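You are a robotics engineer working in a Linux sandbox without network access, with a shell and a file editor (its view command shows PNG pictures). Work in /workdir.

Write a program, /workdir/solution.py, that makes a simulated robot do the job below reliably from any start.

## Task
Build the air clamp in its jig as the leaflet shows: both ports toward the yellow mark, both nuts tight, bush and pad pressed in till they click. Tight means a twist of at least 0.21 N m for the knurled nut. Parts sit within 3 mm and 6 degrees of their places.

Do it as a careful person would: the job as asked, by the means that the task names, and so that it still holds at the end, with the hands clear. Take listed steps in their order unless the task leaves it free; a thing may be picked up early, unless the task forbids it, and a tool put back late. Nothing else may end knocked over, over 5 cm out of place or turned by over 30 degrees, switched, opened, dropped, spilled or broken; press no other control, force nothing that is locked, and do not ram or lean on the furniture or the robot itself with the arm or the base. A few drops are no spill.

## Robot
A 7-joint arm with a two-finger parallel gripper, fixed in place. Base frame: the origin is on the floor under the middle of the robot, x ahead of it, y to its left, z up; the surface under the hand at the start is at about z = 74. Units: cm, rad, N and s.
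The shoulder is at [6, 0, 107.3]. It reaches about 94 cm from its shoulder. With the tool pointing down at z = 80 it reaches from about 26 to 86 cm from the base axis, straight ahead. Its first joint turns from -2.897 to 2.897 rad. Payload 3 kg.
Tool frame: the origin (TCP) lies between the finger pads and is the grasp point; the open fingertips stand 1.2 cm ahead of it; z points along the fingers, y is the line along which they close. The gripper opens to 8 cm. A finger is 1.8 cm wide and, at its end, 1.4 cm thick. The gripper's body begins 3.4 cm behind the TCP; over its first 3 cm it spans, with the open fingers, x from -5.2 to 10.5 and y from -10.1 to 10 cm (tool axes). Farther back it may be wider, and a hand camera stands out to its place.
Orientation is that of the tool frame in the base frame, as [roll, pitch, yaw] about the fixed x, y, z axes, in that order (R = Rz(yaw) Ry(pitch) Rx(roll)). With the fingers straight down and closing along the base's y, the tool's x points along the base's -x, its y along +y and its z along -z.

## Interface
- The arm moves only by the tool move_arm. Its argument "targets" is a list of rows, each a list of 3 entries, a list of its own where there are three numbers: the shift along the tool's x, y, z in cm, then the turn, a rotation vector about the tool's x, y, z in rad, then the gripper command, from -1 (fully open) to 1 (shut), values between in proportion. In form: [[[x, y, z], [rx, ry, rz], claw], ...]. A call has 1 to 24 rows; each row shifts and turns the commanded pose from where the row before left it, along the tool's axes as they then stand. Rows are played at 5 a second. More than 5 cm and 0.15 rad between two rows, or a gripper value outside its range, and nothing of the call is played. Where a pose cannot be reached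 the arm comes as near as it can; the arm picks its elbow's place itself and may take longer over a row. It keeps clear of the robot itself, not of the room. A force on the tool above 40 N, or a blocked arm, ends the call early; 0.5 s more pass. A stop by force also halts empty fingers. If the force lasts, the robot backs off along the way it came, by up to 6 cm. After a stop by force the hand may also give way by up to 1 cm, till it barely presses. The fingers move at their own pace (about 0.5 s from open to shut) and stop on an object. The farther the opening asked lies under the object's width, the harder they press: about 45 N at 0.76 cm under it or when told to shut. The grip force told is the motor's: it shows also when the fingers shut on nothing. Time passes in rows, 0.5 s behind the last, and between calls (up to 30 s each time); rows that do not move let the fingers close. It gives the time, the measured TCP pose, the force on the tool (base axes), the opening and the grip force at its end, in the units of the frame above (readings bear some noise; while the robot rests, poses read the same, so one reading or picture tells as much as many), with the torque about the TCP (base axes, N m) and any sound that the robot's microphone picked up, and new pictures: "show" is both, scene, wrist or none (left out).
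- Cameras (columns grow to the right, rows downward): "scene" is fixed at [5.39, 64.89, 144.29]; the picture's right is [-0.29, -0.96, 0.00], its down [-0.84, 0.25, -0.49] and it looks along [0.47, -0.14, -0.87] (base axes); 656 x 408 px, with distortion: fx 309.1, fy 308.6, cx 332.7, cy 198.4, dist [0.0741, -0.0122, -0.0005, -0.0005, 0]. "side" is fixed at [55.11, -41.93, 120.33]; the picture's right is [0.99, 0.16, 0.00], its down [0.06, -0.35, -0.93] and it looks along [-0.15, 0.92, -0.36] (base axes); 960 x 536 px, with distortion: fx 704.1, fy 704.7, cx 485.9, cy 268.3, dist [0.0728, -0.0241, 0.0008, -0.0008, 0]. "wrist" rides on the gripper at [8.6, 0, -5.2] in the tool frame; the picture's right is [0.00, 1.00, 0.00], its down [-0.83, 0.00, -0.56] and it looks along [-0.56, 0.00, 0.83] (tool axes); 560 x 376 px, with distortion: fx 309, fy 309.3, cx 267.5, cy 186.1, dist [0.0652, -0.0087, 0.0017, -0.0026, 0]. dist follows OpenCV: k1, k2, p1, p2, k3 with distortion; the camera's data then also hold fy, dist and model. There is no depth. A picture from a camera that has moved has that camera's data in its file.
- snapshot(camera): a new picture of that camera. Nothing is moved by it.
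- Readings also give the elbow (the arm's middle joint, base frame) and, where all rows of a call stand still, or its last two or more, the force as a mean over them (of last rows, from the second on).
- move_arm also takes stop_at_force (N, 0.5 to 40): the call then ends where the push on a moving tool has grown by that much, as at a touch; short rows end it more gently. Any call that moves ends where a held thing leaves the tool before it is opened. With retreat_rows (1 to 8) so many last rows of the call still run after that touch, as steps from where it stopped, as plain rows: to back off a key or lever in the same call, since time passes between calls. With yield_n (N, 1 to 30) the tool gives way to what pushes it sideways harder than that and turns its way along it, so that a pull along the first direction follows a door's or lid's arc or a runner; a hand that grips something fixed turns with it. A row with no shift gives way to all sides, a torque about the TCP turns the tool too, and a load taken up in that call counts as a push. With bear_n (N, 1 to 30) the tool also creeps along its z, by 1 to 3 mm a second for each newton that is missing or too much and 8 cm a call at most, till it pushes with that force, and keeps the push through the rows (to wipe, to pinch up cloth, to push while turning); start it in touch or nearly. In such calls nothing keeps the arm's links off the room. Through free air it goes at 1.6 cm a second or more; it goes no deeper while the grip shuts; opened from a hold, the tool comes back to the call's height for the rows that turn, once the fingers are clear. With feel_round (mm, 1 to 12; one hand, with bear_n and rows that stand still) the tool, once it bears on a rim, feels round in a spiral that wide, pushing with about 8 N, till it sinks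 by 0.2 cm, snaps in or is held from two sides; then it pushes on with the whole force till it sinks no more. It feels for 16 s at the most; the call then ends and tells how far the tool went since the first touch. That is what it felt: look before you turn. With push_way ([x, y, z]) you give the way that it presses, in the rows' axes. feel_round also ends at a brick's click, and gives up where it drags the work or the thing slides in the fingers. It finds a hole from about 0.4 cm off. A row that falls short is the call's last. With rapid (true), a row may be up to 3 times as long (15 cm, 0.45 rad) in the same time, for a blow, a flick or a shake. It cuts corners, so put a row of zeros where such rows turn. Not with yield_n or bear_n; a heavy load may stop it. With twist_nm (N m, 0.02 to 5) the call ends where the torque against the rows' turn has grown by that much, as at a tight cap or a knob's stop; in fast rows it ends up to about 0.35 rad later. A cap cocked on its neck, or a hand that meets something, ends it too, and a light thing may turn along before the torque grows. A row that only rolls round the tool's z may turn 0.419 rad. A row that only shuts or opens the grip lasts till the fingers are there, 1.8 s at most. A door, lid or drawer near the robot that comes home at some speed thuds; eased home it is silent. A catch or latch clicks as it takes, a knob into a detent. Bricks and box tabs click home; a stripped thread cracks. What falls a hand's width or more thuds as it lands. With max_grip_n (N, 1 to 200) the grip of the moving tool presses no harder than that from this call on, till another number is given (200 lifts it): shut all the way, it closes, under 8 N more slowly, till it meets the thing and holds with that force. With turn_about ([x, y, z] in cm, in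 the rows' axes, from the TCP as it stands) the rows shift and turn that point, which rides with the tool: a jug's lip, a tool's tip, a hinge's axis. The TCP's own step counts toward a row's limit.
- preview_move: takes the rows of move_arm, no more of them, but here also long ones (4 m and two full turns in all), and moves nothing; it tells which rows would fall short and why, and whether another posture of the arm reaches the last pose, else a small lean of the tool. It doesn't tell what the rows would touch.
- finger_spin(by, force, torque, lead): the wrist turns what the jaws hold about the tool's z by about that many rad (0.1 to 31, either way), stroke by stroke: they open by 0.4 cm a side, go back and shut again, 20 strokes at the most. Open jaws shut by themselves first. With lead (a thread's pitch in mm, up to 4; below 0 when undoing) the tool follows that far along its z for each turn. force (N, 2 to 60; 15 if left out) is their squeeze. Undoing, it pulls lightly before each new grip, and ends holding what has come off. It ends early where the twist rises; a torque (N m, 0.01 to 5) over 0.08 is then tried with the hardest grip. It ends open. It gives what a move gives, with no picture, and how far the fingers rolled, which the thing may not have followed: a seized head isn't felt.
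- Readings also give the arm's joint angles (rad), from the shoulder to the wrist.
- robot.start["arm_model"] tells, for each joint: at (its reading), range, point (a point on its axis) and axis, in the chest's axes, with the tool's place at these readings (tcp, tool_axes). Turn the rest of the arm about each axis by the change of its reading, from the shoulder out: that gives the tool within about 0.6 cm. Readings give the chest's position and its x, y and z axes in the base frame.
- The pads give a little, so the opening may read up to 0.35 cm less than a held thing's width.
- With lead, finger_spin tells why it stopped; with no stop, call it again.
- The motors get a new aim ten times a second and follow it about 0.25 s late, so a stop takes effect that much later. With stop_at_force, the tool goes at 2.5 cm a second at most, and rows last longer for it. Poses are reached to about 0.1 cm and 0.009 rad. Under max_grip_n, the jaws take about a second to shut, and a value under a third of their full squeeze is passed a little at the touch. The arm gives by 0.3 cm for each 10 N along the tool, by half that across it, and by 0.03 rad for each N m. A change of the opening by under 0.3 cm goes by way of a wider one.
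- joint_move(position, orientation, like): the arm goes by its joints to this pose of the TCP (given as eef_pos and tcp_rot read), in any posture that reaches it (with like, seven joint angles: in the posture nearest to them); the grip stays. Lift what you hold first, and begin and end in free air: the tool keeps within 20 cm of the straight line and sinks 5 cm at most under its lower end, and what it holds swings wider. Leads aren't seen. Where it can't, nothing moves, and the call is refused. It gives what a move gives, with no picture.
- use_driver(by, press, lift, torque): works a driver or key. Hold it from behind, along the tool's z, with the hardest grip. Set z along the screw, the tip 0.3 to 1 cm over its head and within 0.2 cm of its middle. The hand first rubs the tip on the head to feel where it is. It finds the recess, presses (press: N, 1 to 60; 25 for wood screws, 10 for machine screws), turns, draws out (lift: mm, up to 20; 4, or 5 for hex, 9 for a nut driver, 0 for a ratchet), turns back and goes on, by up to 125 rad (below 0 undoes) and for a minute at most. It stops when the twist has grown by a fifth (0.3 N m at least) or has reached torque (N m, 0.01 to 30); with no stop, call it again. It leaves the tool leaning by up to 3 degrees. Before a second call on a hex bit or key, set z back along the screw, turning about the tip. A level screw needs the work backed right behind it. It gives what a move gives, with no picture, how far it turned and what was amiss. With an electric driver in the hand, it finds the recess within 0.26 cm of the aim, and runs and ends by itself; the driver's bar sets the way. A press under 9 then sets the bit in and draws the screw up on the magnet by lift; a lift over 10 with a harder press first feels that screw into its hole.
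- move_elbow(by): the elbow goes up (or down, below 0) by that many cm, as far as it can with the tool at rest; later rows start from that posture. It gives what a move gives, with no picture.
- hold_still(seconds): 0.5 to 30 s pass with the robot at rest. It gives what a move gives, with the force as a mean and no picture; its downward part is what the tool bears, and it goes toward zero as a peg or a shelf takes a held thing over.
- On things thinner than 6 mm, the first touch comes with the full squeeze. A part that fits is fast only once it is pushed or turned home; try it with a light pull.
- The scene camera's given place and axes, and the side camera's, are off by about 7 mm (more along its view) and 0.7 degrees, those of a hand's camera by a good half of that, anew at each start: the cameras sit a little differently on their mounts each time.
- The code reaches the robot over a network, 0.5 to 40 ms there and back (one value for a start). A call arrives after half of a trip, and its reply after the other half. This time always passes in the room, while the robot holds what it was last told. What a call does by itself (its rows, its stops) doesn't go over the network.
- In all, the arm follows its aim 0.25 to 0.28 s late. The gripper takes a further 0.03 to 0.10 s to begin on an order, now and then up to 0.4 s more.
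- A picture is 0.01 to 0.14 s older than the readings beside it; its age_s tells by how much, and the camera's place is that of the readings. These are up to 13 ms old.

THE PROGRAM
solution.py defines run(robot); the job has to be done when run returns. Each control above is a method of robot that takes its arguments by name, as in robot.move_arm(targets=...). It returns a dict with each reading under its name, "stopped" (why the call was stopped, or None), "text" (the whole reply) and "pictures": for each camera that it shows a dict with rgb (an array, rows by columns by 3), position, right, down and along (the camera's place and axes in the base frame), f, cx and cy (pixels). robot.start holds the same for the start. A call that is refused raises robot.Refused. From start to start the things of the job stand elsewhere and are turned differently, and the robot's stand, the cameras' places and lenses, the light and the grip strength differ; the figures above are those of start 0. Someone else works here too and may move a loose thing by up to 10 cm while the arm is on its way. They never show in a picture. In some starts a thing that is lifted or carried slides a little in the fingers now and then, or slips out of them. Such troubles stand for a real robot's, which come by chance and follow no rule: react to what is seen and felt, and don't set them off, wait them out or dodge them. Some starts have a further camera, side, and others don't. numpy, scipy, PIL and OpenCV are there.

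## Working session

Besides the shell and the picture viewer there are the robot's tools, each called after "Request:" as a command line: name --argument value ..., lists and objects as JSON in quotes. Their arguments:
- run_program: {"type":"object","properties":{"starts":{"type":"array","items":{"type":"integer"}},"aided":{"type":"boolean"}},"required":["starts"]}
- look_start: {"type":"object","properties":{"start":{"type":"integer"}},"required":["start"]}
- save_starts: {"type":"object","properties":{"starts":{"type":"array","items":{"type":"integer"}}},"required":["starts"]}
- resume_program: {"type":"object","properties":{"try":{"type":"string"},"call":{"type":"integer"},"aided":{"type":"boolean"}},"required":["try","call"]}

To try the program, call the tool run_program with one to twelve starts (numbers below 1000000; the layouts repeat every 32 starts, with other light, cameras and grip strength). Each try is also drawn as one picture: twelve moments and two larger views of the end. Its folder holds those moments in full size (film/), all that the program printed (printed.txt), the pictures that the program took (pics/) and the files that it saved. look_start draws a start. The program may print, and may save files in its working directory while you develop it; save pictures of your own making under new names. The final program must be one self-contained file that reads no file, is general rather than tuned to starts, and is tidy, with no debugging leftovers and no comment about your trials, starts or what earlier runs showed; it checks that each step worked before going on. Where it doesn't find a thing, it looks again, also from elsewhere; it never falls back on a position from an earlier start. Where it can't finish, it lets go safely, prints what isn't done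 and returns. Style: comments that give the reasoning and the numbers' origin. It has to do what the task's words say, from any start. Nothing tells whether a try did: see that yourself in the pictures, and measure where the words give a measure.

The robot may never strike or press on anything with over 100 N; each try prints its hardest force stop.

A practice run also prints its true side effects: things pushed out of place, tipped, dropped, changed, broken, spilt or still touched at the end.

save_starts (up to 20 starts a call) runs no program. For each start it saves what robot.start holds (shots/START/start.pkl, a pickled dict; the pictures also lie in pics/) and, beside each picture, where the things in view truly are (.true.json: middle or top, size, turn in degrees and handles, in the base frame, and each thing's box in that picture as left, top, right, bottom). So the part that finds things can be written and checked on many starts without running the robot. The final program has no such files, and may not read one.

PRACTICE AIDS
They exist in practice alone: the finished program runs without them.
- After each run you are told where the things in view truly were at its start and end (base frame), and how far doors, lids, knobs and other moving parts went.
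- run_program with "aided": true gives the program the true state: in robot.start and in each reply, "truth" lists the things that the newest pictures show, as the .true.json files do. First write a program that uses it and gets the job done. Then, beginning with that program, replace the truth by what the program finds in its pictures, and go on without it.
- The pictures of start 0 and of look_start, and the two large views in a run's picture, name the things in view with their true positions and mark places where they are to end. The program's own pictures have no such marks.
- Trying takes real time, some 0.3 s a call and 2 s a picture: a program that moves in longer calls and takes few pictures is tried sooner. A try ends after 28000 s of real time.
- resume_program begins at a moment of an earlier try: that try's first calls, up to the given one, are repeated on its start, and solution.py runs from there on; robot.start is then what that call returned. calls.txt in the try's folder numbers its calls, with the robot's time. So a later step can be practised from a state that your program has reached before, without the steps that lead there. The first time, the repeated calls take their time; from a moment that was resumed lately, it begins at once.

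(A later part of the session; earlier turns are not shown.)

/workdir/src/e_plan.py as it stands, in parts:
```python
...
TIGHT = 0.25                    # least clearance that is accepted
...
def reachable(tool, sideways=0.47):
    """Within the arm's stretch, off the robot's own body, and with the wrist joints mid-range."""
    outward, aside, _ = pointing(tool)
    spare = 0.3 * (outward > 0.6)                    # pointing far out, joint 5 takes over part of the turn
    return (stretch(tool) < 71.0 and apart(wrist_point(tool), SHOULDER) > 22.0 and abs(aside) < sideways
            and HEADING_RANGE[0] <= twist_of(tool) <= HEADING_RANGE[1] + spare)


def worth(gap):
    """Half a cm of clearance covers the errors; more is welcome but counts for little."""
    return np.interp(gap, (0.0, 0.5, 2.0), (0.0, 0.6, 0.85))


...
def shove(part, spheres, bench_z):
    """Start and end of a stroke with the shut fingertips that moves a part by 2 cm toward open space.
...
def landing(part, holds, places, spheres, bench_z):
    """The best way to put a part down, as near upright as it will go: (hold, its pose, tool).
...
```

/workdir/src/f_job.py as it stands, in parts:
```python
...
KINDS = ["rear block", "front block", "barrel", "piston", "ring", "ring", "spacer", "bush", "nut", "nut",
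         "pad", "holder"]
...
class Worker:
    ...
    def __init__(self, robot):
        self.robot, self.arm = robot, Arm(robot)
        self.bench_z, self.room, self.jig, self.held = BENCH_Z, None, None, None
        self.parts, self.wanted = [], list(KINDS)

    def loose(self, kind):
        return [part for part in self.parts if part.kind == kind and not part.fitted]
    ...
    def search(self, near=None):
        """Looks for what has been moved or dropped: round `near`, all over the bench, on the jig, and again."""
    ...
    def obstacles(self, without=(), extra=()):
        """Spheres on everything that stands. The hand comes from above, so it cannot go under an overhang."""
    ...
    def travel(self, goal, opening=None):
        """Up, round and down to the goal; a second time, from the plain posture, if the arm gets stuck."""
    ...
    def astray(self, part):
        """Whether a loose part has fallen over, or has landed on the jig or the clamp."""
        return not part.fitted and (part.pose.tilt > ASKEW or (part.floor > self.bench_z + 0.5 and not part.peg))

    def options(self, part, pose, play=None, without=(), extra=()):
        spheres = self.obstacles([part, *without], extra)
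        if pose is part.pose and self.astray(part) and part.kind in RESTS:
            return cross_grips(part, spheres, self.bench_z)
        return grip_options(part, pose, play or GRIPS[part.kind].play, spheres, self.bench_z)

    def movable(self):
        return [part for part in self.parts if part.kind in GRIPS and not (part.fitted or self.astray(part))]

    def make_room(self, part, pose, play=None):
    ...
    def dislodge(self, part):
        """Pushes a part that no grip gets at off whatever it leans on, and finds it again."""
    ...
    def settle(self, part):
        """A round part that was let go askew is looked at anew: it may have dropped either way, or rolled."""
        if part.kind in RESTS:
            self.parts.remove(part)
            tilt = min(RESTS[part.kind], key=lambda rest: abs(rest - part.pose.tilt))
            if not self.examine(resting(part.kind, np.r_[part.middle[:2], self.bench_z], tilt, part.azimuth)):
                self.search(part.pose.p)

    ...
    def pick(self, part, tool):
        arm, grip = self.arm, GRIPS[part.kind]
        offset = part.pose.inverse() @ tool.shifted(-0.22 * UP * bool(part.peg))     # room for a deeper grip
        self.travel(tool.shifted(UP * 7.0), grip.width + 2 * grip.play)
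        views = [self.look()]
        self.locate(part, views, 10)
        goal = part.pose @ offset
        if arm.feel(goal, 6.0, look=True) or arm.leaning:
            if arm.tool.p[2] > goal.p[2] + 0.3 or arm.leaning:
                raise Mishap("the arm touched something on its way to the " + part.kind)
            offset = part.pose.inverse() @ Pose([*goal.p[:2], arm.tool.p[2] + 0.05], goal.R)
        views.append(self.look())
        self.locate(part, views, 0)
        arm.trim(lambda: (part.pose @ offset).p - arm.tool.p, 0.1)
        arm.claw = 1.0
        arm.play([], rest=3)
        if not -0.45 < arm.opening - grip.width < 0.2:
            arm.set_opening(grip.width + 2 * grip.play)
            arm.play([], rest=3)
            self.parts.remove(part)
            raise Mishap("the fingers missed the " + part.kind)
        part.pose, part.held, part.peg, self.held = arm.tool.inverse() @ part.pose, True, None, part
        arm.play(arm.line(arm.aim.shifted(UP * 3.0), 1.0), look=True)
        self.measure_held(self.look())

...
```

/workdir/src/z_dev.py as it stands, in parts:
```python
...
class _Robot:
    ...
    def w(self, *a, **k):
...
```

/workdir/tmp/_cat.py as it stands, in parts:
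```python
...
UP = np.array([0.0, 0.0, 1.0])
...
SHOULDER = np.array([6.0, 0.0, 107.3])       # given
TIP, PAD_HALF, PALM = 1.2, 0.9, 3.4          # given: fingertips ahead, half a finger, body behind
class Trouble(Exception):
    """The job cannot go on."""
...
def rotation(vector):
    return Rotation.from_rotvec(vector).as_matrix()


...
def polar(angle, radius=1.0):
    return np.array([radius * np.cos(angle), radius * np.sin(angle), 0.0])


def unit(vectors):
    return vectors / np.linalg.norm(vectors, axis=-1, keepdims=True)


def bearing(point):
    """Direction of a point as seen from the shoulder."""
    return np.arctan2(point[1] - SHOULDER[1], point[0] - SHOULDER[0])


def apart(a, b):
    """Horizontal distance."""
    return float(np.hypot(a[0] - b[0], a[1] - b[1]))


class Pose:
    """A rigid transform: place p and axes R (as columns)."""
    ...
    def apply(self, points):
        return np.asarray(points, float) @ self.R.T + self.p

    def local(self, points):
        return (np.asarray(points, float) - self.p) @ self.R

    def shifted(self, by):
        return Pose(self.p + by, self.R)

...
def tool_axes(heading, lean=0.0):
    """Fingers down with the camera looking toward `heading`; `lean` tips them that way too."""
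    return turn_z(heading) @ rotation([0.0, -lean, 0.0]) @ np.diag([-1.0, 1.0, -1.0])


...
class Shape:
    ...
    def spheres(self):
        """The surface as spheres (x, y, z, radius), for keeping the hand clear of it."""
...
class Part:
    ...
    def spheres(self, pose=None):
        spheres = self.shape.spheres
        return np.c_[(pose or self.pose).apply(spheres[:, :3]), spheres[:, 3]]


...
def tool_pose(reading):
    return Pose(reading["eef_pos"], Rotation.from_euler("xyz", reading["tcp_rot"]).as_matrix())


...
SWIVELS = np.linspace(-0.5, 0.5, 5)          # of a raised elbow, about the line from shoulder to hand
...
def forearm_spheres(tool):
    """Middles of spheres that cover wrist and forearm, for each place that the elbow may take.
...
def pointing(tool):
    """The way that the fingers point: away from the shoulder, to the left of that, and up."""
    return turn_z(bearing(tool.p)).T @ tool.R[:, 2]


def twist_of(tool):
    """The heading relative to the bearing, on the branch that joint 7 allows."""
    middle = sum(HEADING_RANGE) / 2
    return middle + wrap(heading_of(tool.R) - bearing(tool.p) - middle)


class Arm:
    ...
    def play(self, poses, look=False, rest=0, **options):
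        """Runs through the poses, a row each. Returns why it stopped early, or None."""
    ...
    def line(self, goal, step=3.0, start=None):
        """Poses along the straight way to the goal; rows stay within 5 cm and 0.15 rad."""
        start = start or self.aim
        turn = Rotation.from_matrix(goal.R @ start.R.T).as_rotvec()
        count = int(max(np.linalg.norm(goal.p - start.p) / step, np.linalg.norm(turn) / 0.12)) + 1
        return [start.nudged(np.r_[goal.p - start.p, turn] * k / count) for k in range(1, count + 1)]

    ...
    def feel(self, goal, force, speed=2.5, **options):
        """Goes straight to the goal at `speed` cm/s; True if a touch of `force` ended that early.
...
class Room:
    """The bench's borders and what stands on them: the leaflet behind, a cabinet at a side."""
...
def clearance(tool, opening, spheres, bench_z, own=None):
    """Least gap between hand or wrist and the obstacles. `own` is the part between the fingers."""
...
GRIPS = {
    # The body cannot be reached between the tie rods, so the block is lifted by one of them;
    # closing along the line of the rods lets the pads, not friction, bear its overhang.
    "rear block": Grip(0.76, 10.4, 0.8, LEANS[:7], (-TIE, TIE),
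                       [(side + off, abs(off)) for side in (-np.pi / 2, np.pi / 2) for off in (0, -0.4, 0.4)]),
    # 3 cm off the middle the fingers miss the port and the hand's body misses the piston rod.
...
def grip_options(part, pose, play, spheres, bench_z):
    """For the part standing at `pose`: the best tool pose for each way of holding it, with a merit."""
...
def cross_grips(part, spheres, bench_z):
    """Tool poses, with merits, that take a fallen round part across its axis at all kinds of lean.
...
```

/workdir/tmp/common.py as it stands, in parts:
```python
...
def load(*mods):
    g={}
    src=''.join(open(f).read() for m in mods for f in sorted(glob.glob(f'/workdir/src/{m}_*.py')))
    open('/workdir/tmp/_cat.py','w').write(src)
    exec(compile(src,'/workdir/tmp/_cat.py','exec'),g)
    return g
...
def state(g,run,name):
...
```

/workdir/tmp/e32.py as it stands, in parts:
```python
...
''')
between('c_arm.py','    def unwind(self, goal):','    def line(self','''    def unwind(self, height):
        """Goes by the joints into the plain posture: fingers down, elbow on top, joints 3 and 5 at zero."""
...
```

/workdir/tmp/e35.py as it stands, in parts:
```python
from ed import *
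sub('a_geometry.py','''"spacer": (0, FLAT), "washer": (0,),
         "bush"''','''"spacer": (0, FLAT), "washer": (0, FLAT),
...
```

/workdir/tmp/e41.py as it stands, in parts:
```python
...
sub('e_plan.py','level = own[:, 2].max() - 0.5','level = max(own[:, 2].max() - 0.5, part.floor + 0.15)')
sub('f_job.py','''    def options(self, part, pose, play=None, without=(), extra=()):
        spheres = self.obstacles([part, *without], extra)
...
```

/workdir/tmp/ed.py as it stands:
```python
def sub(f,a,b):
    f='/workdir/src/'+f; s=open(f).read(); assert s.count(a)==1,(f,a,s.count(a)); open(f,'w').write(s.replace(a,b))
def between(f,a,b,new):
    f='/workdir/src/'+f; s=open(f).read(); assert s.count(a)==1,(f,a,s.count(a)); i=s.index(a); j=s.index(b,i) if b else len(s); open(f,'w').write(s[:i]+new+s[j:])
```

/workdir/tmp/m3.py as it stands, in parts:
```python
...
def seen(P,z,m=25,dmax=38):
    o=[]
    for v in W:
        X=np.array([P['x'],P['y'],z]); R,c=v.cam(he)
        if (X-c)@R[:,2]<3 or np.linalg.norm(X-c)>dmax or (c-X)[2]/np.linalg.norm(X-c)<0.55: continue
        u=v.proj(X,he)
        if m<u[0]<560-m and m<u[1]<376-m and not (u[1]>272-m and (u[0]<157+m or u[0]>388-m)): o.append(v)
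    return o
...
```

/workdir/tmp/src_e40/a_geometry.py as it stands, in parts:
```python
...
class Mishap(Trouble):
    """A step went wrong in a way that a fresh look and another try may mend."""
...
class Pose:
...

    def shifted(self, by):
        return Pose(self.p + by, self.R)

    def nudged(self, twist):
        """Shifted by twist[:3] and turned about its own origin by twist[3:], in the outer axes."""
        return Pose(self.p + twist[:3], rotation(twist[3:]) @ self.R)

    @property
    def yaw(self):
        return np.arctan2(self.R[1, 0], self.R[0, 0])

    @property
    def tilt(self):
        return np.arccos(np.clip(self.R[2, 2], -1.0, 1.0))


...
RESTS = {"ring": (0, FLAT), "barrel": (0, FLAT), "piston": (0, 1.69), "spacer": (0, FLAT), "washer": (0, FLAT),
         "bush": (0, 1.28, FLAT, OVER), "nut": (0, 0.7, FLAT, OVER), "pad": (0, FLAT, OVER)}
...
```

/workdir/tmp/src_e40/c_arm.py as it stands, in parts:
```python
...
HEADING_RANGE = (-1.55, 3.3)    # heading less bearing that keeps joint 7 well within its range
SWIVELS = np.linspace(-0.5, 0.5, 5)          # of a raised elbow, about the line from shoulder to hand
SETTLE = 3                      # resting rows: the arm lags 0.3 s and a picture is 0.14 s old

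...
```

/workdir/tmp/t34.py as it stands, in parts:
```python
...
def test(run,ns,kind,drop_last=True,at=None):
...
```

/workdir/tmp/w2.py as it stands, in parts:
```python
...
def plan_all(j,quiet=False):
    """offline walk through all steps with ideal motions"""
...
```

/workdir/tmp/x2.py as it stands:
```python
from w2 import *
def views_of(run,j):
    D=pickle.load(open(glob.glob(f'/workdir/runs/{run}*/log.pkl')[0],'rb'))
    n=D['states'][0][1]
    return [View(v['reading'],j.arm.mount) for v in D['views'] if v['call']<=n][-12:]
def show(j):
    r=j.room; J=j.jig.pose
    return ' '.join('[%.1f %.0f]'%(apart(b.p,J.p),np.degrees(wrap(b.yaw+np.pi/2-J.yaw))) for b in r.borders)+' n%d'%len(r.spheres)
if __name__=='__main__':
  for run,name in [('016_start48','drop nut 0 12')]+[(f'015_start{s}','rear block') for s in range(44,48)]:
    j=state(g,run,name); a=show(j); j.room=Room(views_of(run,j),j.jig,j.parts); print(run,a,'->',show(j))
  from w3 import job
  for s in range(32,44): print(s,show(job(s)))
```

```bash
cd /workdir/tmp; cat > t46.py <<'E'
from t34 import *
st=pickle.load(open(glob.glob('/workdir/shots/*/start.pkl')[0],'rb')); M=st['arm_model']
def fk(q):
    T=Pose(); out=[]
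    for k in range(7):
        p=np.array(M['point'][k]); a=np.array(M['axis'][k]); out.append((T.apply(p)+[0,0,107.3],T.R@a))
        R=rotation(a*(q[k]-M['at'][k])); T=T@Pose(p-R@p,R)
    return out,T.apply(M['tcp'])+[0,0,107.3]
import os
if not os.path.exists('postures.pkl'):
    rows=[]
    for f in sorted(glob.glob('/workdir/runs/0[23]*/log.pkl')):
        try: D=pickle.load(open(f,'rb'))
        except Exception: continue
        if not isinstance(D,dict): continue
        for n,v in enumerate(D['views']):
            r=v['reading']
            rows.append((f.split('/')[-2],n,r['eef_pos'],r['tcp_rot'],r['joint angles'],r['elbow']))
    pickle.dump(rows,open('postures.pkl','wb'))
rows=pickle.load(open('postures.pkl','rb'))
if __name__=='__main__':
    print(len(rows)); last=None
    for run,n,p,rot,q,el in rows:
        tool=tool_pose(dict(eef_pos=p,tcp_rot=rot))
        o,t=fk(q); w=o[4][0]
        if np.linalg.norm(t-tool.p)>3: continue
        S=forearm_spheres(tool); d=np.linalg.norm(S-w,axis=1).min()
        low=S[:,2].min()-w[2]
        if (d>3 or low>1.5) and tool.p[2]<90 and (run,n-1)!=last:
            print(run,n,'z %.0f r %.0f'%(p[2],apart(p,SHOULDER)),'point',pointing(tool),'twist %.2f'%twist_of(tool),'q5..7',q[4:],'miss %.1f lower %.1f'%(d,low))
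        if (d>3 or low>1.5): last=(run,n)
E
python3 t46.py > o46.txt; wc -l o46.txt; head -90 o46.txt
```

```text
19 o46.txt
3936
020_start56 45 z 83 r 50 point [ 0.43 -0.08 -0.9 ] twist -0.20 q5..7 [0.548, -0.288, -0.213] miss 7.9 lower 0.6
022_start47 22 z 76 r 54 point [ 0.75  0.1  -0.66] twist 3.27 q5..7 [-2.859, 0.581, -1.454] miss 3.4 lower -0.7
022_start53 35 z 80 r 71 point [ 0.74  0.12 -0.66] twist 3.30 q5..7 [-2.574, 0.127, -1.257] miss 3.1 lower -2.8
026_start65 22 z 83 r 62 point [ 0.74  0.13 -0.66] twist 3.32 q5..7 [-2.697, 0.297, -1.276] miss 4.2 lower -2.0
026_start69 28 z 83 r 62 point [ 0.72  0.19 -0.66] twist 3.40 q5..7 [-2.658, 0.209, -1.412] miss 3.2 lower -1.0
026_start70 27 z 83 r 66 point [ 0.7   0.25 -0.66] twist 3.49 q5..7 [-2.667, 0.044, -1.412] miss 3.5 lower -1.1
029_start65 22 z 84 r 62 point [ 0.74  0.14 -0.66] twist 3.32 q5..7 [-2.71, 0.26, -1.21] miss 3.8 lower -2.3
029_start65 33 z 78 r 58 point [ 0.46  0.   -0.89] twist 0.00 q5..7 [0.005, -0.291, -0.009] miss 8.0 lower -0.2
029_start65 40 z 83 r 61 point [ 0.74  0.14 -0.66] twist 3.33 q5..7 [-2.705, 0.293, -1.281] miss 4.0 lower -1.9
032_start44 27 z 83 r 77 point [ 0.7   0.28 -0.66] twist 3.52 q5..7 [-0.641, -0.201, -3.285] miss 8.7 lower 6.5
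032_start44 31 z 82 r 76 point [ 0.7   0.28 -0.66] twist 3.52 q5..7 [-0.642, -0.208, -3.281] miss 8.8 lower 6.6
032_start44 38 z 83 r 77 point [ 0.7   0.28 -0.66] twist 3.52 q5..7 [-0.627, -0.197, -3.293] miss 8.8 lower 6.5
032_start44 42 z 82 r 77 point [ 0.7   0.29 -0.66] twist 3.53 q5..7 [-0.677, -0.195, -3.262] miss 8.8 lower 6.6
032_start44 46 z 83 r 77 point [ 0.7   0.29 -0.66] twist 3.53 q5..7 [-0.661, -0.182, -3.29] miss 8.7 lower 6.5
032_start44 53 z 83 r 77 point [ 0.7   0.28 -0.66] twist 3.53 q5..7 [-0.667, -0.185, -3.276] miss 8.9 lower 6.6
032_start44 57 z 82 r 77 point [ 0.69  0.28 -0.66] twist 3.53 q5..7 [-0.689, -0.185, -3.259] miss 8.8 lower 6.6
032_start49 31 z 84 r 50 point [ 0.75  0.2  -0.64] twist 3.40 q5..7 [-2.77, 0.429, -1.587] miss 4.0 lower 0.0
032_start65 33 z 83 r 61 point [ 0.74  0.14 -0.66] twist 3.33 q5..7 [-2.704, 0.286, -1.271] miss 4.1 lower -2.0
```

```bash
cd /workdir/tmp; cat > t47.py <<'E'
from t46 import *
def offs(tool):
    z = tool.R[:, 2]; hub = tool.p - 20.7 * z
    span, out = np.linalg.norm(hub - SHOULDER), unit(hub - SHOULDER)
    along, side = (span ** 2 + 40.7 ** 2 - 45.0 ** 2) / (2 * span), unit(np.cross(UP, out))
    aside = np.outer(np.cos(SWIVELS), np.cross(out, side)) + np.outer(np.sin(SWIVELS), side)
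    elbows = SHOULDER + along * out + np.sqrt(max(40.7 ** 2 - along ** 2, 25.0)) * aside
    v=elbows-hub; v-=np.outer(v@z,z)
    down=unit(np.cross(polar(bearing(tool.p)+np.pi/2),z))
    return np.linalg.norm(v,axis=1), v@down
out=[]; seen=set()
for run,n,p,rot,q,el in rows:
    tool=tool_pose(dict(eef_pos=p,tcp_rot=rot))
    o,t=fk(q); w=o[4][0]
    if np.linalg.norm(t-tool.p)>3: continue
    d,s=offs(tool)
    if s[2]<12:
        key=(round(s[2]/1.5),round(twist_of(tool)/0.2),round(pointing(tool)[0]/0.15),abs(q[4])>1.57)
        if key in seen: continue
        seen.add(key)
        S=forearm_spheres(tool)
        out.append((s[2],'%s %d z %.0f r %.0f point %s twist %.2f q %s signed %.1f dmin %.1f miss %.1f low %.1f'%(run,n,p[2],apart(p,SHOULDER),pointing(tool),twist_of(tool),q[4:],s[2],d.min(),np.linalg.norm(S[1:6]-w,axis=1).min(),S[:,2].min()-w[2])))
for _,l in sorted(out): print(l)
E
python3 t47.py
```

```text
020_start56 28 z 82 r 53 point [ 0.81 -0.39 -0.43] twist 2.70 q [-2.506, 1.019, -0.393] signed -35.3 dmin 29.1 miss 0.7 low -7.3
032_start49 32 z 77 r 50 point [ 0.75  0.2  -0.64] twist 3.40 q [-2.859, 0.524, -1.827] signed -31.1 dmin 27.3 miss 10.4 low 1.7
029_start40 22 z 76 r 45 point [ 0.65 -0.39 -0.66] twist 2.60 q [-2.381, 0.764, -0.225] signed -29.9 dmin 22.3 miss 0.1 low -6.5
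026_start72 22 z 76 r 46 point [ 0.64 -0.39 -0.66] twist 2.59 q [-2.358, 0.712, -0.18] signed -29.2 dmin 21.6 miss 0.6 low -6.5
032_start49 33 z 80 r 50 point [ 0.75  0.2  -0.64] twist 3.40 q [-2.782, 0.524, -1.845] signed -29.2 dmin 25.4 miss 10.4 low 1.8
022_start47 22 z 76 r 54 point [ 0.75  0.1  -0.66] twist 3.27 q [-2.859, 0.581, -1.454] signed -28.2 dmin 27.1 miss 7.2 low -0.7
026_start72 23 z 79 r 46 point [ 0.64 -0.39 -0.66] twist 2.59 q [-2.32, 0.67, -0.239] signed -27.3 dmin 19.7 miss 0.5 low -6.4
022_start47 23 z 79 r 54 point [ 0.75  0.09 -0.66] twist 3.27 q [-2.787, 0.569, -1.468] signed -26.4 dmin 25.5 miss 7.0 low -0.7
026_start69 26 z 76 r 47 point [ 0.59 -0.46 -0.66] twist 2.47 q [-2.19, 0.709, -0.223] signed -26.0 dmin 18.6 miss 0.5 low -6.5
032_start49 31 z 84 r 50 point [ 0.75  0.2  -0.64] twist 3.40 q [-2.77, 0.429, -1.587] signed -25.9 dmin 22.2 miss 8.3 low 0.0
022_start35 22 z 76 r 49 point [ 0.61 -0.43 -0.66] twist 2.52 q [-2.243, 0.716, -0.284] signed -25.7 dmin 18.6 miss 0.3 low -6.3
026_start69 27 z 79 r 47 point [ 0.59 -0.47 -0.66] twist 2.47 q [-2.145, 0.674, -0.293] signed -23.9 dmin 16.9 miss 0.4 low -6.3
022_start35 23 z 79 r 49 point [ 0.61 -0.43 -0.66] twist 2.52 q [-2.203, 0.679, -0.337] signed -23.9 dmin 16.9 miss 0.3 low -6.2
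022_start47 21 z 83 r 54 point [ 0.75  0.08 -0.66] twist 3.26 q [-2.833, 0.428, -1.037] signed -23.5 dmin 22.8 miss 2.8 low -3.3
029_start44 43 z 78 r 54 point [ 0.64 -0.39 -0.66] twist 2.59 q [-2.251, 0.557, -0.351] signed -21.8 dmin 15.5 miss 0.5 low -6.2
022_start51 22 z 76 r 57 point [ 0.66 -0.37 -0.66] twist 2.63 q [-2.292, 0.574, -0.398] signed -21.7 dmin 15.7 miss 0.7 low -6.0
026_start70 31 z 80 r 60 point [ 0.75 -0.05 -0.65] twist 3.08 q [-2.719, 0.469, -0.829] signed -21.6 dmin 21.5 miss 0.4 low -4.5
022_start35 25 z 80 r 60 point [ 0.75  0.02 -0.66] twist 3.17 q [-2.854, 0.375, -0.723] signed -21.4 dmin 21.4 miss 0.4 low -5.0
026_start69 25 z 83 r 47 point [ 0.59 -0.46 -0.66] twist 2.47 q [-2.077, 0.635, -0.4] signed -20.8 dmin 14.5 miss 0.3 low -6.0
022_start35 21 z 83 r 49 point [ 0.61 -0.44 -0.66] twist 2.51 q [-2.115, 0.623, -0.435] signed -20.2 dmin 14.0 miss 0.3 low -5.9
031_start67 19 z 83 r 49 point [ 0.6  -0.46 -0.66] twist 2.49 q [-2.086, 0.644, -0.454] signed -19.9 dmin 14.0 miss 0.2 low -5.9
026_start70 30 z 83 r 60 point [ 0.75 -0.05 -0.65] twist 3.08 q [-2.674, 0.428, -0.836] signed -19.8 dmin 19.8 miss 0.0 low -4.6
022_start35 24 z 83 r 61 point [ 0.75  0.02 -0.66] twist 3.17 q [-2.81, 0.332, -0.726] signed -19.3 dmin 19.4 miss 0.8 low -5.0
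029_start65 23 z 81 r 61 point [ 0.74  0.14 -0.66] twist 3.33 q [-2.731, 0.304, -1.279] signed -19.1 dmin 17.6 miss 4.9 low -1.9
026_start70 32 z 84 r 60 point [ 0.75 -0.05 -0.65] twist 3.08 q [-2.646, 0.398, -0.84] signed -18.6 dmin 18.7 miss 0.4 low -5.0
022_start35 26 z 84 r 60 point [ 0.75  0.02 -0.66] twist 3.17 q [-2.796, 0.307, -0.724] signed -18.4 dmin 18.4 miss 1.2 low -5.3
031_start74 20 z 76 r 66 point [ 0.72 -0.22 -0.66] twist 2.84 q [-2.438, 0.489, -0.686] signed -18.3 dmin 14.4 miss 0.7 low -5.1
026_start65 22 z 83 r 62 point [ 0.74  0.13 -0.66] twist 3.32 q [-2.697, 0.297, -1.276] signed -18.1 dmin 16.9 miss 4.3 low -2.0
022_start47 25 z 80 r 66 point [ 0.75  0.07 -0.66] twist 3.24 q [-2.737, 0.269, -1.009] signed -17.1 dmin 16.7 miss 1.5 low -3.7
022_start51 21 z 82 r 58 point [ 0.65 -0.38 -0.66] twist 2.62 q [-2.161, 0.501, -0.536] signed -16.8 dmin 11.3 miss 0.6 low -5.7
031_start74 21 z 79 r 66 point [ 0.72 -0.23 -0.66] twist 2.84 q [-2.384, 0.457, -0.721] signed -16.6 dmin 12.7 miss 0.5 low -5.5
026_start65 23 z 86 r 62 point [ 0.74  0.13 -0.66] twist 3.32 q [-2.641, 0.251, -1.269] signed -15.9 dmin 14.7 miss 3.6 low -2.2
031_start73 28 z 83 r 66 point [ 0.75 -0.04 -0.66] twist 3.09 q [-2.627, 0.288, -0.785] signed -15.7 dmin 15.8 miss 1.4 low -5.8
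026_start69 32 z 84 r 63 point [ 0.72  0.19 -0.66] twist 3.40 q [-2.573, 0.216, -1.517] signed -15.4 dmin 12.7 miss 6.7 low -0.3
022_start47 24 z 83 r 66 point [ 0.75  0.07 -0.66] twist 3.23 q [-2.684, 0.234, -1.018] signed -15.3 dmin 15.0 miss 0.9 low -4.3
031_start73 26 z 76 r 69 point [ 0.69 -0.31 -0.66] twist 2.72 q [-2.258, 0.607, -0.85] signed -15.0 dmin 10.3 miss 0.2 low -4.8
026_start70 27 z 83 r 66 point [ 0.7   0.25 -0.66] twist 3.49 q [-2.667, 0.044, -1.412] signed -13.4 dmin 9.1 miss 7.5 low -1.1
031_start73 27 z 79 r 69 point [ 0.68 -0.31 -0.66] twist 2.72 q [-2.199, 0.576, -0.892] signed -12.9 dmin 8.3 miss 0.3 low -5.1
022_start53 35 z 80 r 71 point [ 0.74  0.12 -0.66] twist 3.30 q [-2.574, 0.127, -1.257] signed -12.7 dmin 11.7 miss 3.1 low -2.8
022_start53 34 z 83 r 71 point [ 0.74  0.12 -0.66] twist 3.30 q [-2.571, 0.077, -1.171] signed -11.0 dmin 10.1 miss 1.5 low -4.2
031_start73 25 z 82 r 68 point [ 0.69 -0.31 -0.66] twist 2.72 q [-2.133, 0.555, -0.944] signed -11.0 dmin 6.5 miss 0.5 low -5.5
031_start76 29 z 82 r 77 point [ 0.75  0.   -0.66] twist 3.14 q [-2.272, 0.044, -1.136] signed -7.9 dmin 7.9 miss 1.0 low -6.5
020_start56 46 z 76 r 50 point [ 0.43 -0.09 -0.9 ] twist -0.20 q [0.435, -0.457, -0.134] signed -6.5 dmin 7.0 miss 11.7 low 1.9
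032_start44 27 z 83 r 77 point [ 0.7   0.28 -0.66] twist 3.52 q [-0.641, -0.201, -3.285] signed -5.3 dmin 2.2 miss 13.8 low 6.5
032_start44 38 z 83 r 77 point [ 0.7   0.28 -0.66] twist 3.52 q [-0.627, -0.197, -3.293] signed -5.0 dmin 2.0 miss 13.7 low 6.5
020_start56 47 z 79 r 50 point [ 0.43 -0.09 -0.9 ] twist -0.20 q [0.48, -0.386, -0.161] signed -3.6 dmin 5.1 miss 10.2 low 1.3
029_start44 24 z 76 r 77 point [ 0.6  -0.45 -0.66] twist 2.50 q [-1.752, 0.583, -1.037] signed -3.2 dmin 12.5 miss 0.2 low -6.6
020_start56 26 z 77 r 54 point [ 0.44 -0.1  -0.9 ] twist -0.22 q [-1.99, 0.201, 1.939] signed -2.7 dmin 4.1 miss 0.1 low -4.1
029_start44 25 z 79 r 77 point [ 0.6  -0.45 -0.66] twist 2.50 q [-1.721, 0.581, -1.07] signed -2.2 dmin 12.4 miss 0.1 low -7.2
029_start65 33 z 78 r 58 point [ 0.46  0.   -0.89] twist 0.00 q [0.005, -0.291, -0.009] signed -1.2 dmin 1.2 miss 11.7 low -0.2
020_start56 27 z 80 r 54 point [ 0.43 -0.09 -0.9 ] twist -0.22 q [-1.85, 0.168, 1.817] signed -0.0 dmin 3.9 miss 0.4 low -4.2
020_start56 45 z 83 r 50 point [ 0.43 -0.08 -0.9 ] twist -0.20 q [0.548, -0.288, -0.213] signed 0.1 dmin 4.7 miss 7.9 low 0.6
029_start44 23 z 82 r 77 point [ 0.6  -0.46 -0.66] twist 2.49 q [-1.665, 0.602, -1.127] signed 0.2 dmin 13.3 miss 0.1 low -8.0
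020_start56 25 z 84 r 54 point [ 0.44 -0.09 -0.9 ] twist -0.21 q [-1.517, -0.024, 1.595] signed 3.5 dmin 5.9 miss 0.7 low -5.1
020_start54 35 z 83 r 62 point [ 0.46  0.   -0.89] twist 0.00 q [0.902, -0.059, -0.778] signed 6.1 dmin 6.1 miss 1.1 low -2.7
031_start76 137 z 78 r 58 point [ 0.35  0.01 -0.94] twist -0.01 q [-0.079, -0.096, 0.068] signed 7.0 dmin 7.0 miss 0.9 low -1.1
022_start53 24 z 77 r 54 point [ 0.28 -0.33 -0.9 ] twist 2.27 q [-1.255, 0.269, -1.059] signed 7.1 dmin 11.5 miss 0.5 low -7.0
020_start54 11 z 92 r 53 point [ 0.47 -0.07 -0.88] twist 2.99 q [-0.934, -0.003, -2.185] signed 8.2 dmin 9.2 miss 1.5 low -3.3
023_start49 11 z 93 r 53 point [ 0.47 -0.07 -0.88] twist 3.00 q [-0.974, 0.045, -2.176] signed 9.3 dmin 10.1 miss 1.0 low -3.2
021_start58 11 z 93 r 58 point [ 0.47 -0.07 -0.88] twist 2.99 q [-0.963, 0.129, -2.196] signed 11.2 dmin 11.9 miss 0.1 low -3.2
020_start56 11 z 93 r 58 point [ 0.48 -0.07 -0.88] twist 2.99 q [-0.651, 0.056, -2.433] signed 11.3 dmin 11.9 miss 2.2 low -2.4
```

```bash
cd /workdir/tmp; cat > t48.py <<'E'
from t46 import *
out=[]; seen=set()
for run,n,p,rot,q,el in rows:
    tool=tool_pose(dict(eef_pos=p,tcp_rot=rot))
    o,t=fk(q); w=o[4][0]; ax=o[4][1]
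    if np.linalg.norm(t-tool.p)>3 or p[2]>92: continue
    z = tool.R[:, 2]; hub = tool.p - 20.7 * z
    out_=unit(hub-SHOULDER); side=unit(np.cross(UP,out_)); up=np.cross(out_,side)
    F=w-ax*38.4
    sw=np.arctan2((F-SHOULDER)@side,(F-SHOULDER)@up)
    if abs(sw)>0.5:
        key=(round(sw/0.1),round(twist_of(tool)/0.1),round(pointing(tool)[0]/0.15))
        if key in seen: continue
        seen.add(key)
        S=forearm_spheres(tool)
        out.append((sw,'%s %d z %.0f r %.0f point %s twist %.2f q %s swivel %.2f miss %.1f low %.1f'%(run,n,p[2],apart(p,SHOULDER),pointing(tool),twist_of(tool),q[4:],sw,np.linalg.norm(S[1:6]-w,axis=1).min(),S[:,2].min()-w[2])))
for _,l in sorted(out): print(l)
E
python3 t48.py
```

```text
032_start49 32 z 77 r 50 point [ 0.75  0.2  -0.64] twist 3.40 q [-2.859, 0.524, -1.827] swivel -1.41 miss 10.4 low 1.7
022_start47 22 z 76 r 54 point [ 0.75  0.1  -0.66] twist 3.27 q [-2.859, 0.581, -1.454] swivel -1.15 miss 7.2 low -0.7
022_start47 23 z 79 r 54 point [ 0.75  0.09 -0.66] twist 3.27 q [-2.787, 0.569, -1.468] swivel -1.12 miss 7.0 low -0.7
032_start49 31 z 84 r 50 point [ 0.75  0.2  -0.64] twist 3.40 q [-2.77, 0.429, -1.587] swivel -1.11 miss 8.3 low 0.0
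026_start70 28 z 76 r 66 point [ 0.71  0.26 -0.66] twist 3.50 q [-2.594, 0.166, -1.794] swivel -1.09 miss 11.1 low 1.5
026_start70 29 z 78 r 66 point [ 0.71  0.26 -0.66] twist 3.50 q [-2.538, 0.152, -1.782] swivel -1.03 miss 10.9 low 1.4
026_start69 29 z 80 r 63 point [ 0.72  0.2  -0.66] twist 3.41 q [-2.679, 0.251, -1.491] swivel -0.94 miss 7.4 low -0.5
026_start69 28 z 83 r 62 point [ 0.72  0.19 -0.66] twist 3.40 q [-2.658, 0.209, -1.412] swivel -0.84 miss 6.2 low -1.0
026_start65 22 z 83 r 62 point [ 0.74  0.13 -0.66] twist 3.32 q [-2.697, 0.297, -1.276] swivel -0.79 miss 4.3 low -2.0
026_start70 27 z 83 r 66 point [ 0.7   0.25 -0.66] twist 3.49 q [-2.667, 0.044, -1.412] swivel -0.77 miss 7.5 low -1.1
022_start47 21 z 83 r 54 point [ 0.75  0.08 -0.66] twist 3.26 q [-2.833, 0.428, -1.037] swivel -0.72 miss 2.8 low -3.3
026_start68 26 z 83 r 61 point [ 0.75  0.08 -0.66] twist 3.24 q [-2.754, 0.333, -1.03] swivel -0.66 miss 2.1 low -3.4
022_start47 63 z 83 r 81 point [ 0.25  0.36 -0.9 ] twist 0.97 q [-0.227, 0.761, -1.044] swivel -0.62 miss 0.5 low 0.2
032_start44 27 z 83 r 77 point [ 0.7   0.28 -0.66] twist 3.52 q [-0.641, -0.201, -3.285] swivel -0.60 miss 13.8 low 6.5
022_start53 34 z 83 r 71 point [ 0.74  0.12 -0.66] twist 3.30 q [-2.571, 0.077, -1.171] swivel -0.58 miss 1.5 low -4.2
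022_start47 24 z 83 r 66 point [ 0.75  0.07 -0.66] twist 3.23 q [-2.684, 0.234, -1.018] swivel -0.58 miss 0.9 low -4.3
028_start44 30 z 77 r 76 point [-0.  0. -1.] twist 2.23 q [-0.593, 1.007, -1.991] swivel -0.57 miss 0.2 low -0.0
029_start34 42 z 84 r 71 point [-0.24 -0.03 -0.97] twist 3.28 q [-0.576, 1.347, -3.023] swivel -0.56 miss 0.2 low -2.1
028_start44 13 z 84 r 79 point [ 0.  0. -1.] twist 2.28 q [-0.545, 1.183, -2.1] swivel -0.56 miss 0.0 low 0.0
026_start64 20 z 76 r 66 point [ 0.75  0.02 -0.66] twist 3.17 q [-2.829, 0.347, -0.813] swivel -0.55 miss 0.5 low -4.5
028_start44 29 z 84 r 76 point [-0.  0. -1.] twist 2.23 q [-0.567, 1.087, -1.99] swivel -0.55 miss 0.1 low -0.0
021_start61 22 z 88 r 80 point [-0.  0. -1.] twist 2.81 q [-0.527, 1.279, -2.655] swivel -0.54 miss 0.1 low -0.1
031_start76 126 z 89 r 71 point [-0.29  0.09 -0.95] twist 2.85 q [-0.403, 1.475, -2.683] swivel -0.51 miss 0.1 low -2.3
029_start34 34 z 84 r 71 point [-0.24 -0.03 -0.97] twist 3.29 q [-0.531, 1.337, -3.047] swivel -0.51 miss 0.0 low -2.1
030_start60 15 z 86 r 75 point [-0. -0. -1.] twist 1.70 q [-0.541, 1.056, -1.447] swivel -0.51 miss 0.1 low -0.0
026_start70 30 z 83 r 60 point [ 0.75 -0.05 -0.65] twist 3.08 q [-2.674, 0.428, -0.836] swivel -0.51 miss 0.0 low -4.6
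031_start77 81 z 77 r 74 point [ 0.  0. -1.] twist 2.27 q [-0.555, 0.909, -2.011] swivel -0.50 miss 0.1 low 0.1
029_start49 50 z 76 r 42 point [-0.72 -0.22 -0.66] twist 0.30 q [0.276, 1.337, -0.456] swivel 0.50 miss 0.0 low -5.9
```

```bash
cd /workdir/tmp; cat > e43.py <<'E'
from ed import *
sub('c_arm.py','''SWIVELS = np.linspace(-0.5, 0.5, 5)          # of a raised elbow, about the line from shoulder to hand
''','''SWIVEL = 0.5                    # of a raised elbow, either way about the line from shoulder to hand
''')
sub('c_arm.py','''    aside = np.outer(np.cos(SWIVELS), np.cross(out, side)) + np.outer(np.sin(SWIVELS), side)
    elbows = SHOULDER + along * out + np.sqrt(max(40.7 ** 2 - along ** 2, 25.0)) * aside
    pins = unit(np.cross(z, elbows - hub))
''','''    # With the hand turned half round and pointing out, joint 5 is at its end and the elbow gives way.
    swivels = np.arange(SWIVEL, -1.51 if twist_of(tool) > np.pi and pointing(tool)[0] > 0.6 else -SWIVEL - 0.01, -0.25)
    aside = np.outer(np.cos(swivels), np.cross(out, side)) + np.outer(np.sin(swivels), side)
    elbows = SHOULDER + along * out + np.sqrt(max(40.7 ** 2 - along ** 2, 25.0)) * aside
    # An elbow about in line with the hand lets the wrist stay on the robot's side.
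    pins = np.cross(z, elbows - hub)
    pins = unit(np.where(np.linalg.norm(pins, axis=1, keepdims=True) < 8.8, side, pins))
''')
sub('f_job.py','''        self.parts, self.wanted = [], list(KINDS)
''','''        self.parts, self.wanted = [], list(KINDS)
        self.barred = []                             # tool poses that the arm could not get down to
''')
sub('f_job.py','''        if pose is part.pose and self.astray(part) and part.kind in RESTS:
            return cross_grips(part, spheres, self.bench_z)
        return grip_options(part, pose, play or GRIPS[part.kind].play, spheres, self.bench_z)
''','''        if pose is part.pose and self.astray(part) and part.kind in RESTS:
            options = cross_grips(part, spheres, self.bench_z)
        else:
            options = grip_options(part, pose, play or GRIPS[part.kind].play, spheres, self.bench_z)
        return {key: (merit, tool) for key, (merit, tool) in options.items()
                if not any(tool.resembles(other) for other in self.barred)}
''')
sub('f_job.py','''                raise Mishap("the arm touched something on its way to the " + part.kind)
''','''                self.barred.append(goal)
                raise Mishap("the arm touched something on its way to the " + part.kind)
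''')
sub('a_geometry.py','''    @property
    def yaw(self):''','''    def resembles(self, other):
        """Within 1.5 cm and 0.25 rad: too like it to fare any better."""
        turn = Rotation.from_matrix(self.R @ other.R.T).magnitude()
        return np.linalg.norm(self.p - other.p) < 1.5 and turn < 0.25

    @property
    def yaw(self):''')
E
python3 e43.py; sed -i 's/S=forearm_spheres(tool); d=np.linalg.norm(S-w,axis=1).min()/S=forearm_spheres(tool); d=np.linalg.norm(S[1:1+(len(S)-1)\/\/4]-w,axis=1).min()/' t46.py; python3 t46.py; ls found*.pkl | wc -l; grep -n "Room(" *.py | head
```

```text
3936
020_start56 45 z 83 r 50 point [ 0.43 -0.08 -0.9 ] twist -0.20 q5..7 [0.548, -0.288, -0.213] miss 3.8 lower 0.1
12
_cat.py:1408:        self.room = Room(views, self.jig, self.parts)
e4.py:23:sub('f_job.py','Room(views, self.jig)','Room(views, self.jig, self.parts)')
final.py:1398:        self.room = Room(views, self.jig, self.parts)
t8.py:5:    t=time.time(); room=Room(views,jig); t=time.time()-t
t9.py:5:    views,parts=survey(g,s); jig=parts[0]; room=Room(views,jig)
w2.py:32:    j.room=Room(views,j.jig,j.parts)
w3.py:11:    j.room=Room(views,j.jig,j.parts)
w4.py:6:    if run.startswith('016'): j.room=Room(views_of(run,j),j.jig,j.parts)
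x2.py:11:    j=state(g,run,name); a=show(j); j.room=Room(views_of(run,j),j.jig,j.parts); print(run,a,'->',show(j))
```

```bash
cd /workdir/tmp; cat w4.py | head -50; ls ../runs | sed 's/_start/ /' | awk '{print $2%32, $1}' | sort -n | awk '{a[$1]=a[$1]" "$2} END{for(k in a) print k":"a[k]}' | sort -n
```

```text
from w2 import *
from x2 import views_of, show
for run in sys.argv[1:]:
    D=pickle.load(open(glob.glob(f'/workdir/runs/{run}*/log.pkl')[0],'rb'))
    t=time.time(); j=state(g,run,D['states'][0][0]); 
    if run.startswith('016'): j.room=Room(views_of(run,j),j.jig,j.parts)
    print(run,j.jig.pose.p[:2],show(j),plan_all(j),round(time.time()-t),flush=True)
0: 003 004 005 006 007 008 009 010 011 012 013 026
1: 007 026 027 029 032
2: 007 026 029 030 032
3: 007 008 009 010 011 012 022 025 031
4: 007 026 030
5: 007 026
6: 007 026
7: 007 026
8: 007 026 029 030 032
9: 007 024 025 031
10: 007 031
11: 007 031 032
12: 014 015 024 028 029 030 031 032
13: 014 015 030 031
14: 014 015
15: 014 015 022
16: 016 023 024 028
17: 017 023 024 029 032
18: 017 030
19: 017 022
20: 018 023 024 028
21: 018 022
22: 019 020
23: 019
24: 020 030
25: 021
26: 021 023 024 028
27: 021
28: 021 030
29: 021
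30: 021
31: 021
```

```bash
cd /workdir/tmp; cat w2.py; cat x2.py | head -12
```

```text
from common import *
import glob
g=load(*'abcdefg'); globals().update(g)
def plan_all(j,quiet=False):
    """offline walk through all steps with ideal motions"""
    ev=[]
    def pick(part,tool):
        j.cur=part; part.pose,part.held,part.peg,j.held=tool.inverse()@part.pose,True,None,part; j.tk=tool
    def sd(pose,tool): ev.append('move '+j.cur.kind); j.cur.pose=pose; j.cur.held=False; j.held=None
    j.pick=pick; j.set_down=sd
    def insert(kind, seat, entry, mates, end=None, slack=0.25, put=None):
        goal = seat().p[2] if end is None else end
        put = put or j.make_room(j.loose(kind)[0], Pose([*seat().p[:2], goal], seat().R), 0.25)
        j.fetch(kind, put); p=j.held; p.pose=seat(); p.held=False; p.fitted=True; j.held=None; j.built[kind]=p
        if kind=='nut': p.pose.p[2]-=0.7
    j.insert=insert; j.leave=j.press_home=j.run_down=lambda *a: None
    for name,step in j.steps():
        if name=='tightening': continue
        try: step()
        except Trouble as e: ev.append(f'FAIL {name}: {e}'); break
        if ev and not ev[-1].endswith(']'): ev[-1]+=f' [{name}]'
    return ev
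if __name__=='__main__':
  for s in range(32,44):
    t=time.time()
    views,parts=survey(g,s)
    class R: start=pickle.load(open(f'/workdir/runs/007_start{s}/log.pkl','rb'))[3][0]
    j=Assembly(R); j.parts=parts; j.jig=[p for p in parts if p.kind=='jig'][0]; j.jig.fitted=True; j.bench_z=74.0
    for k,c,y in true_parts(s):
        if k!='washer' and not any(p.kind==k and apart(p.pose.p,c)<1 for p in parts): parts.append(Part(k,standing(*c,y))); print('add',k)
    for p in parts: p.pose.p[2]=74.0
    j.room=Room(views,j.jig,j.parts)
    for peg in PEGS:
        j.parts.append(Part("washer", Pose())); j.parts[-1].peg=peg
    j.follow_holder()
    print(s,plan_all(j),round(time.time()-t))
  for s in range(44,48):
    t=time.time(); print(s,plan_all(state(g,f'015_start{s}','rear block')),round(time.time()-t))
from w2 import *
def views_of(run,j):
    D=pickle.load(open(glob.glob(f'/workdir/runs/{run}*/log.pkl')[0],'rb'))
    n=D['states'][0][1]
    return [View(v['reading'],j.arm.mount) for v in D['views'] if v['call']<=n][-12:]
def show(j):
    r=j.room; J=j.jig.pose
    return ' '.join('[%.1f %.0f]'%(apart(b.p,J.p),np.degrees(wrap(b.yaw+np.pi/2-J.yaw))) for b in r.borders)+' n%d'%len(r.spheres)
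if __name__=='__main__':
  for run,name in [('016_start48','drop nut 0 12')]+[(f'015_start{s}','rear block') for s in range(44,48)]:
    j=state(g,run,name); a=show(j); j.room=Room(views_of(run,j),j.jig,j.parts); print(run,a,'->',show(j))
  from w3 import job
```

```bash
cd /workdir/tmp; cat > w5.py <<'E'
from w2 import *
from x2 import views_of
runs={}
for f in sorted(glob.glob('/workdir/runs/0*_start*/log.pkl')):
    r=f.split('/')[-2]
    if int(r[:3])>=14: runs[int(r.split('start')[1])%32]=r
for k in sorted(runs)[int(sys.argv[1])::2]:
    run=runs[k]; D=pickle.load(open(f'/workdir/runs/{run}/log.pkl','rb'))
    t=time.time(); j=state(g,run,D['states'][0][0])
    if int(run[:3])<22: j.room=Room(views_of(run,j),j.jig,j.parts)
    print(k,run,plan_all(j),round(time.time()-t),flush=True)
E
(python3 w5.py 0 > o5a.txt 2>&1 &) ; sleep 2; python3 w5.py 1 > o5b.txt 2>&1; sleep 10; sort -n o5a.txt o5b.txt
```

```text
                                    ^^^^^^^^^^^^^^
                                    ^^^^^^^^^^^^^^
                ~~~~~~~~^^^
                ~~~~~~~~^^^
           ~~~~~~~~~~~~^^
           ~~~~~~~~~~~~^^
         ~~~~^^
         ~~~~^^
    if not self.holding():                       # it may rest on a fence's edge: it is seated anew, by feel
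    if not self.holding():                       # it may rest on a fence's edge: it is seated anew, by feel
    print(k,run,plan_all(j),round(time.time()-t),flush=True)
    print(k,run,plan_all(j),round(time.time()-t),flush=True)
    return self.arm.opening > GRIPS[self.held.kind].width - 0.6
    return self.arm.opening > GRIPS[self.held.kind].width - 0.6
    try: step()
    try: step()
  File "/workdir/tmp/_cat.py", line 1706, in holding
  File "/workdir/tmp/_cat.py", line 1706, in holding
  File "/workdir/tmp/_cat.py", line 1983, in rear_block
  File "/workdir/tmp/_cat.py", line 1983, in rear_block
  File "/workdir/tmp/w2.py", line 19, in plan_all
  File "/workdir/tmp/w2.py", line 19, in plan_all
  File "/workdir/tmp/w5.py", line 11, in <module>
  File "/workdir/tmp/w5.py", line 11, in <module>
AttributeError: 'NoneType' object has no attribute 'kind'
AttributeError: 'NoneType' object has no attribute 'kind'
Traceback (most recent call last):
Traceback (most recent call last):
```

```bash
cd /workdir/tmp; sed -i 's/    j.pick=pick; j.set_down=sd/    j.pick=pick; j.set_down=sd; j.holding=lambda: True/' w2.py; (python3 w5.py 0 > o5a.txt 2>&1 &) ; sleep 2; python3 w5.py 1 > o5b.txt 2>&1; sleep 10; sort -n o5a.txt o5b.txt
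```

```text
0 026_start64 ['move ring [first ring]', 'move nut [second nut]'] 40
1 032_start65 [] 30
2 032_start34 [] 29
3 031_start67 [] 32
4 030_start36 ['move ring [first ring]'] 34
5 026_start69 ['move piston [first ring]'] 34
6 026_start70 ['move barrel', 'move ring [first ring]'] 38
7 026_start71 ['move washer [room round the jig]', 'move barrel [first ring]'] 39
8 032_start40 [] 36
9 031_start73 ['move nut [room round the jig]', 'move front block [front block]', 'move nut [second nut]'] 35
10 031_start74 [] 30
11 032_start75 [] 34
12 032_start44 ['move spacer [room round the jig]', 'move piston', 'move ring [first ring]'] 38
13 031_start77 [] 29
14 015_start46 ['move barrel [first ring]', 'move nut [second nut]'] 32
15 022_start47 [] 24
16 028_start48 [] 33
17 032_start49 [] 27
18 030_start50 [] 33
19 022_start51 ['move barrel [barrel]'] 24
20 028_start52 [] 39
21 022_start53 ['move pad', 'move washer', 'move washer [room round the jig]'] 32
22 020_start54 ['move front block [front block]'] 48
23 019_start55 [] 37
24 030_start56 ['move front block [front block]'] 37
25 021_start57 ['move nut [room round the jig]'] 39
26 028_start58 [] 34
27 021_start59 [] 35
28 030_start60 [] 28
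29 021_start61 ['move piston [first ring]', 'move nut [second nut]'] 37
31 021_start63 ['move nut [first nut]', 'move nut [second nut]'] 31
```

```bash
cd /workdir/tmp; cat > e44.py <<'E'
from ed import *
between('e_plan.py','def shove(','def landing(','''def drag(part, spheres, bench_z):
    """Where the shut fingertips bear on a part's top, and the stroke with which they draw it into the open."""
    own, walls, ways = part.spheres(), spheres[spheres[:, 2] > part.floor + 0.3], []
    top, turns = own[own[:, 2] > own[:, 2].max() - 0.2, :3].mean(0), np.arange(12) * np.pi / 6

    def room(stroke):
        return min(np.hypot(*(walls[:, :3] - part.middle - stroke)[:, :2].T).min(), 4.0)

    strokes = sorted((polar(turn, 2.8) for turn in turns), key=lambda stroke: room(stroke) + 2 * room(stroke / 3))
    for stroke, heading, lean in product(strokes[-3:], turns, GRIPS["ring"].leans):
        R = tool_axes(heading, lean)
        tool = Pose(top - R @ (PAD_HALF * np.sign(lean), 0.0, TIP), R)
        gap = min(clearance(at, 0.0, spheres, bench_z, own) if reachable(at) else 0.0
                  for at in (tool, tool.shifted(stroke)))
        if gap > TIGHT:
            ways.append((worth(gap) + 0.4 * room(stroke) + 0.8 * room(stroke / 3) - 0.5 * abs(lean), tool, stroke))
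    if not ways:
        raise Trouble("the " + part.kind + " has lodged where the fingers cannot get at it")
    return max(ways, key=lambda way: way[0])[1:]


''')
between('f_job.py','    def dislodge(','    def settle(','''    def dislodge(self, part):
        """Draws a part that no grip gets at off whatever it leans on, and finds it again."""
        arm, (tool, stroke) = self.arm, drag(part, self.obstacles([part]), self.bench_z)
        self.travel(tool.shifted(UP * 5.0), 0.1)
        arm.feel(tool.shifted(UP * 0.3), 4.0)
        arm.feel(tool.shifted(-UP * 0.4), 3.0, 0.8)
        arm.play(arm.line(arm.aim.shifted(stroke), 0.2), bear_n=3.0, push_way=(-UP @ tool.R).tolist())
        arm.feel(arm.aim.shifted(UP * 5.0), 10.0)
        self.parts.remove(part)
        self.search(part.middle)

''')
E
python3 e44.py; cat > t49.py <<'E'
from t34 import *
import t34
def sh(j,part):
    try:
        t=time.time(); a,b=drag(part,j.obstacles([part]),j.bench_z)
        J=j.jig.pose
        print('   part',J.local(part.middle),'tips',J.local(a.apply((0,0,TIP))),'stroke',b@J.R,'lean %.2f'%np.arccos(-a.R[2,2]),'fingers',a.R[:,2]@J.R,'%.1f'%(time.time()-t))
    except Trouble as e: print('  ',e)
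for a in (('031_start75',(29,30,31),'ring'),('031_start77',(92,93,94),'washer'),('032_start75',(27,28,29),'ring'),('032_start34',(27,28,29),'ring'),('028_start52',(44,45,46),'washer'),('024_start58',(22,23,24),'washer')):
    j,part,views=test(*a); sh(j,part)
E
python3 t49.py | cut -c1-200
```

```text
031_start75 (29, 30, 31) places [[28.4, 56.5, 77.0], [28.3, 56.7, 75.0]] -> middle [28.49 56.82 78.39] tilt 0.33 floor 77.53 sup 0.92/0.95 options 0 best [] 9.7s
   the ring has lodged where the fingers cannot get at it
031_start77 (92, 93, 94) places [[43.6, 46.2, 87.0], [47.6, 49.6, 75.0]] -> middle [43.1  45.82 87.2 ] tilt 0.00 floor 87.00 sup 0.87/0.80 options 14 best [(np.float64(0.11), (22, -0.88)), (np.float64
   part [-2.43 -2.12 13.2 ] tips [-2.43 -2.12 13.4 ] stroke [-1.98 -1.98  0.  ] lean 0.00 fingers [ 0.  0. -1.] 3.0
032_start75 (27, 28, 29) places [[23.4, 55.2, 74.0], [23.7, 55.3, 75.0]] -> middle [23.51 55.32 75.87] tilt 0.33 floor 75.01 sup 0.87/1.00 options 0 best [] 10.7s
   the ring has lodged where the fingers cannot get at it
032_start34 (27, 28, 29) places [[55.3, 44.0, 77.0], [55.6, 44.0, 75.0]] -> middle [55.42 44.14 77.73] tilt 0.22 floor 77.01 sup 0.92/0.94 options 0 best [] 12.0s
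   the ring has lodged where the fingers cannot get at it
028_start52 (44, 45, 46) places [[74.1, 36.2, 74.0], [74.9, 33.6, 76.6]] -> middle [73.97 36.03 75.14] tilt 1.57 floor 73.99 sup 0.90/1.00 options 0 best [] 3.2s
   part [21.3  12.78  1.15] tips [20.45 13.01  2.4 ] stroke [-2.7   0.73  0.  ] lean 0.15 fingers [-0.14  0.04 -0.99] 1.6
024_start58 (22, 23, 24) places [[51.9, 56.1, 74.0], [50.9, 55.4, 74.8]] -> middle [51.45 55.74 74.87] tilt 0.67 floor 74.00 sup 0.88/0.98 options 1 best [(np.float64(-1.35), (35, 0.0))] landing tilt 
   part [-8.52 10.8   0.86] tips [-8.23 10.95  1.81] stroke [0.73 2.7  0.  ] lean 0.15 fingers [ 0.04  0.14 -0.99] 1.9
```

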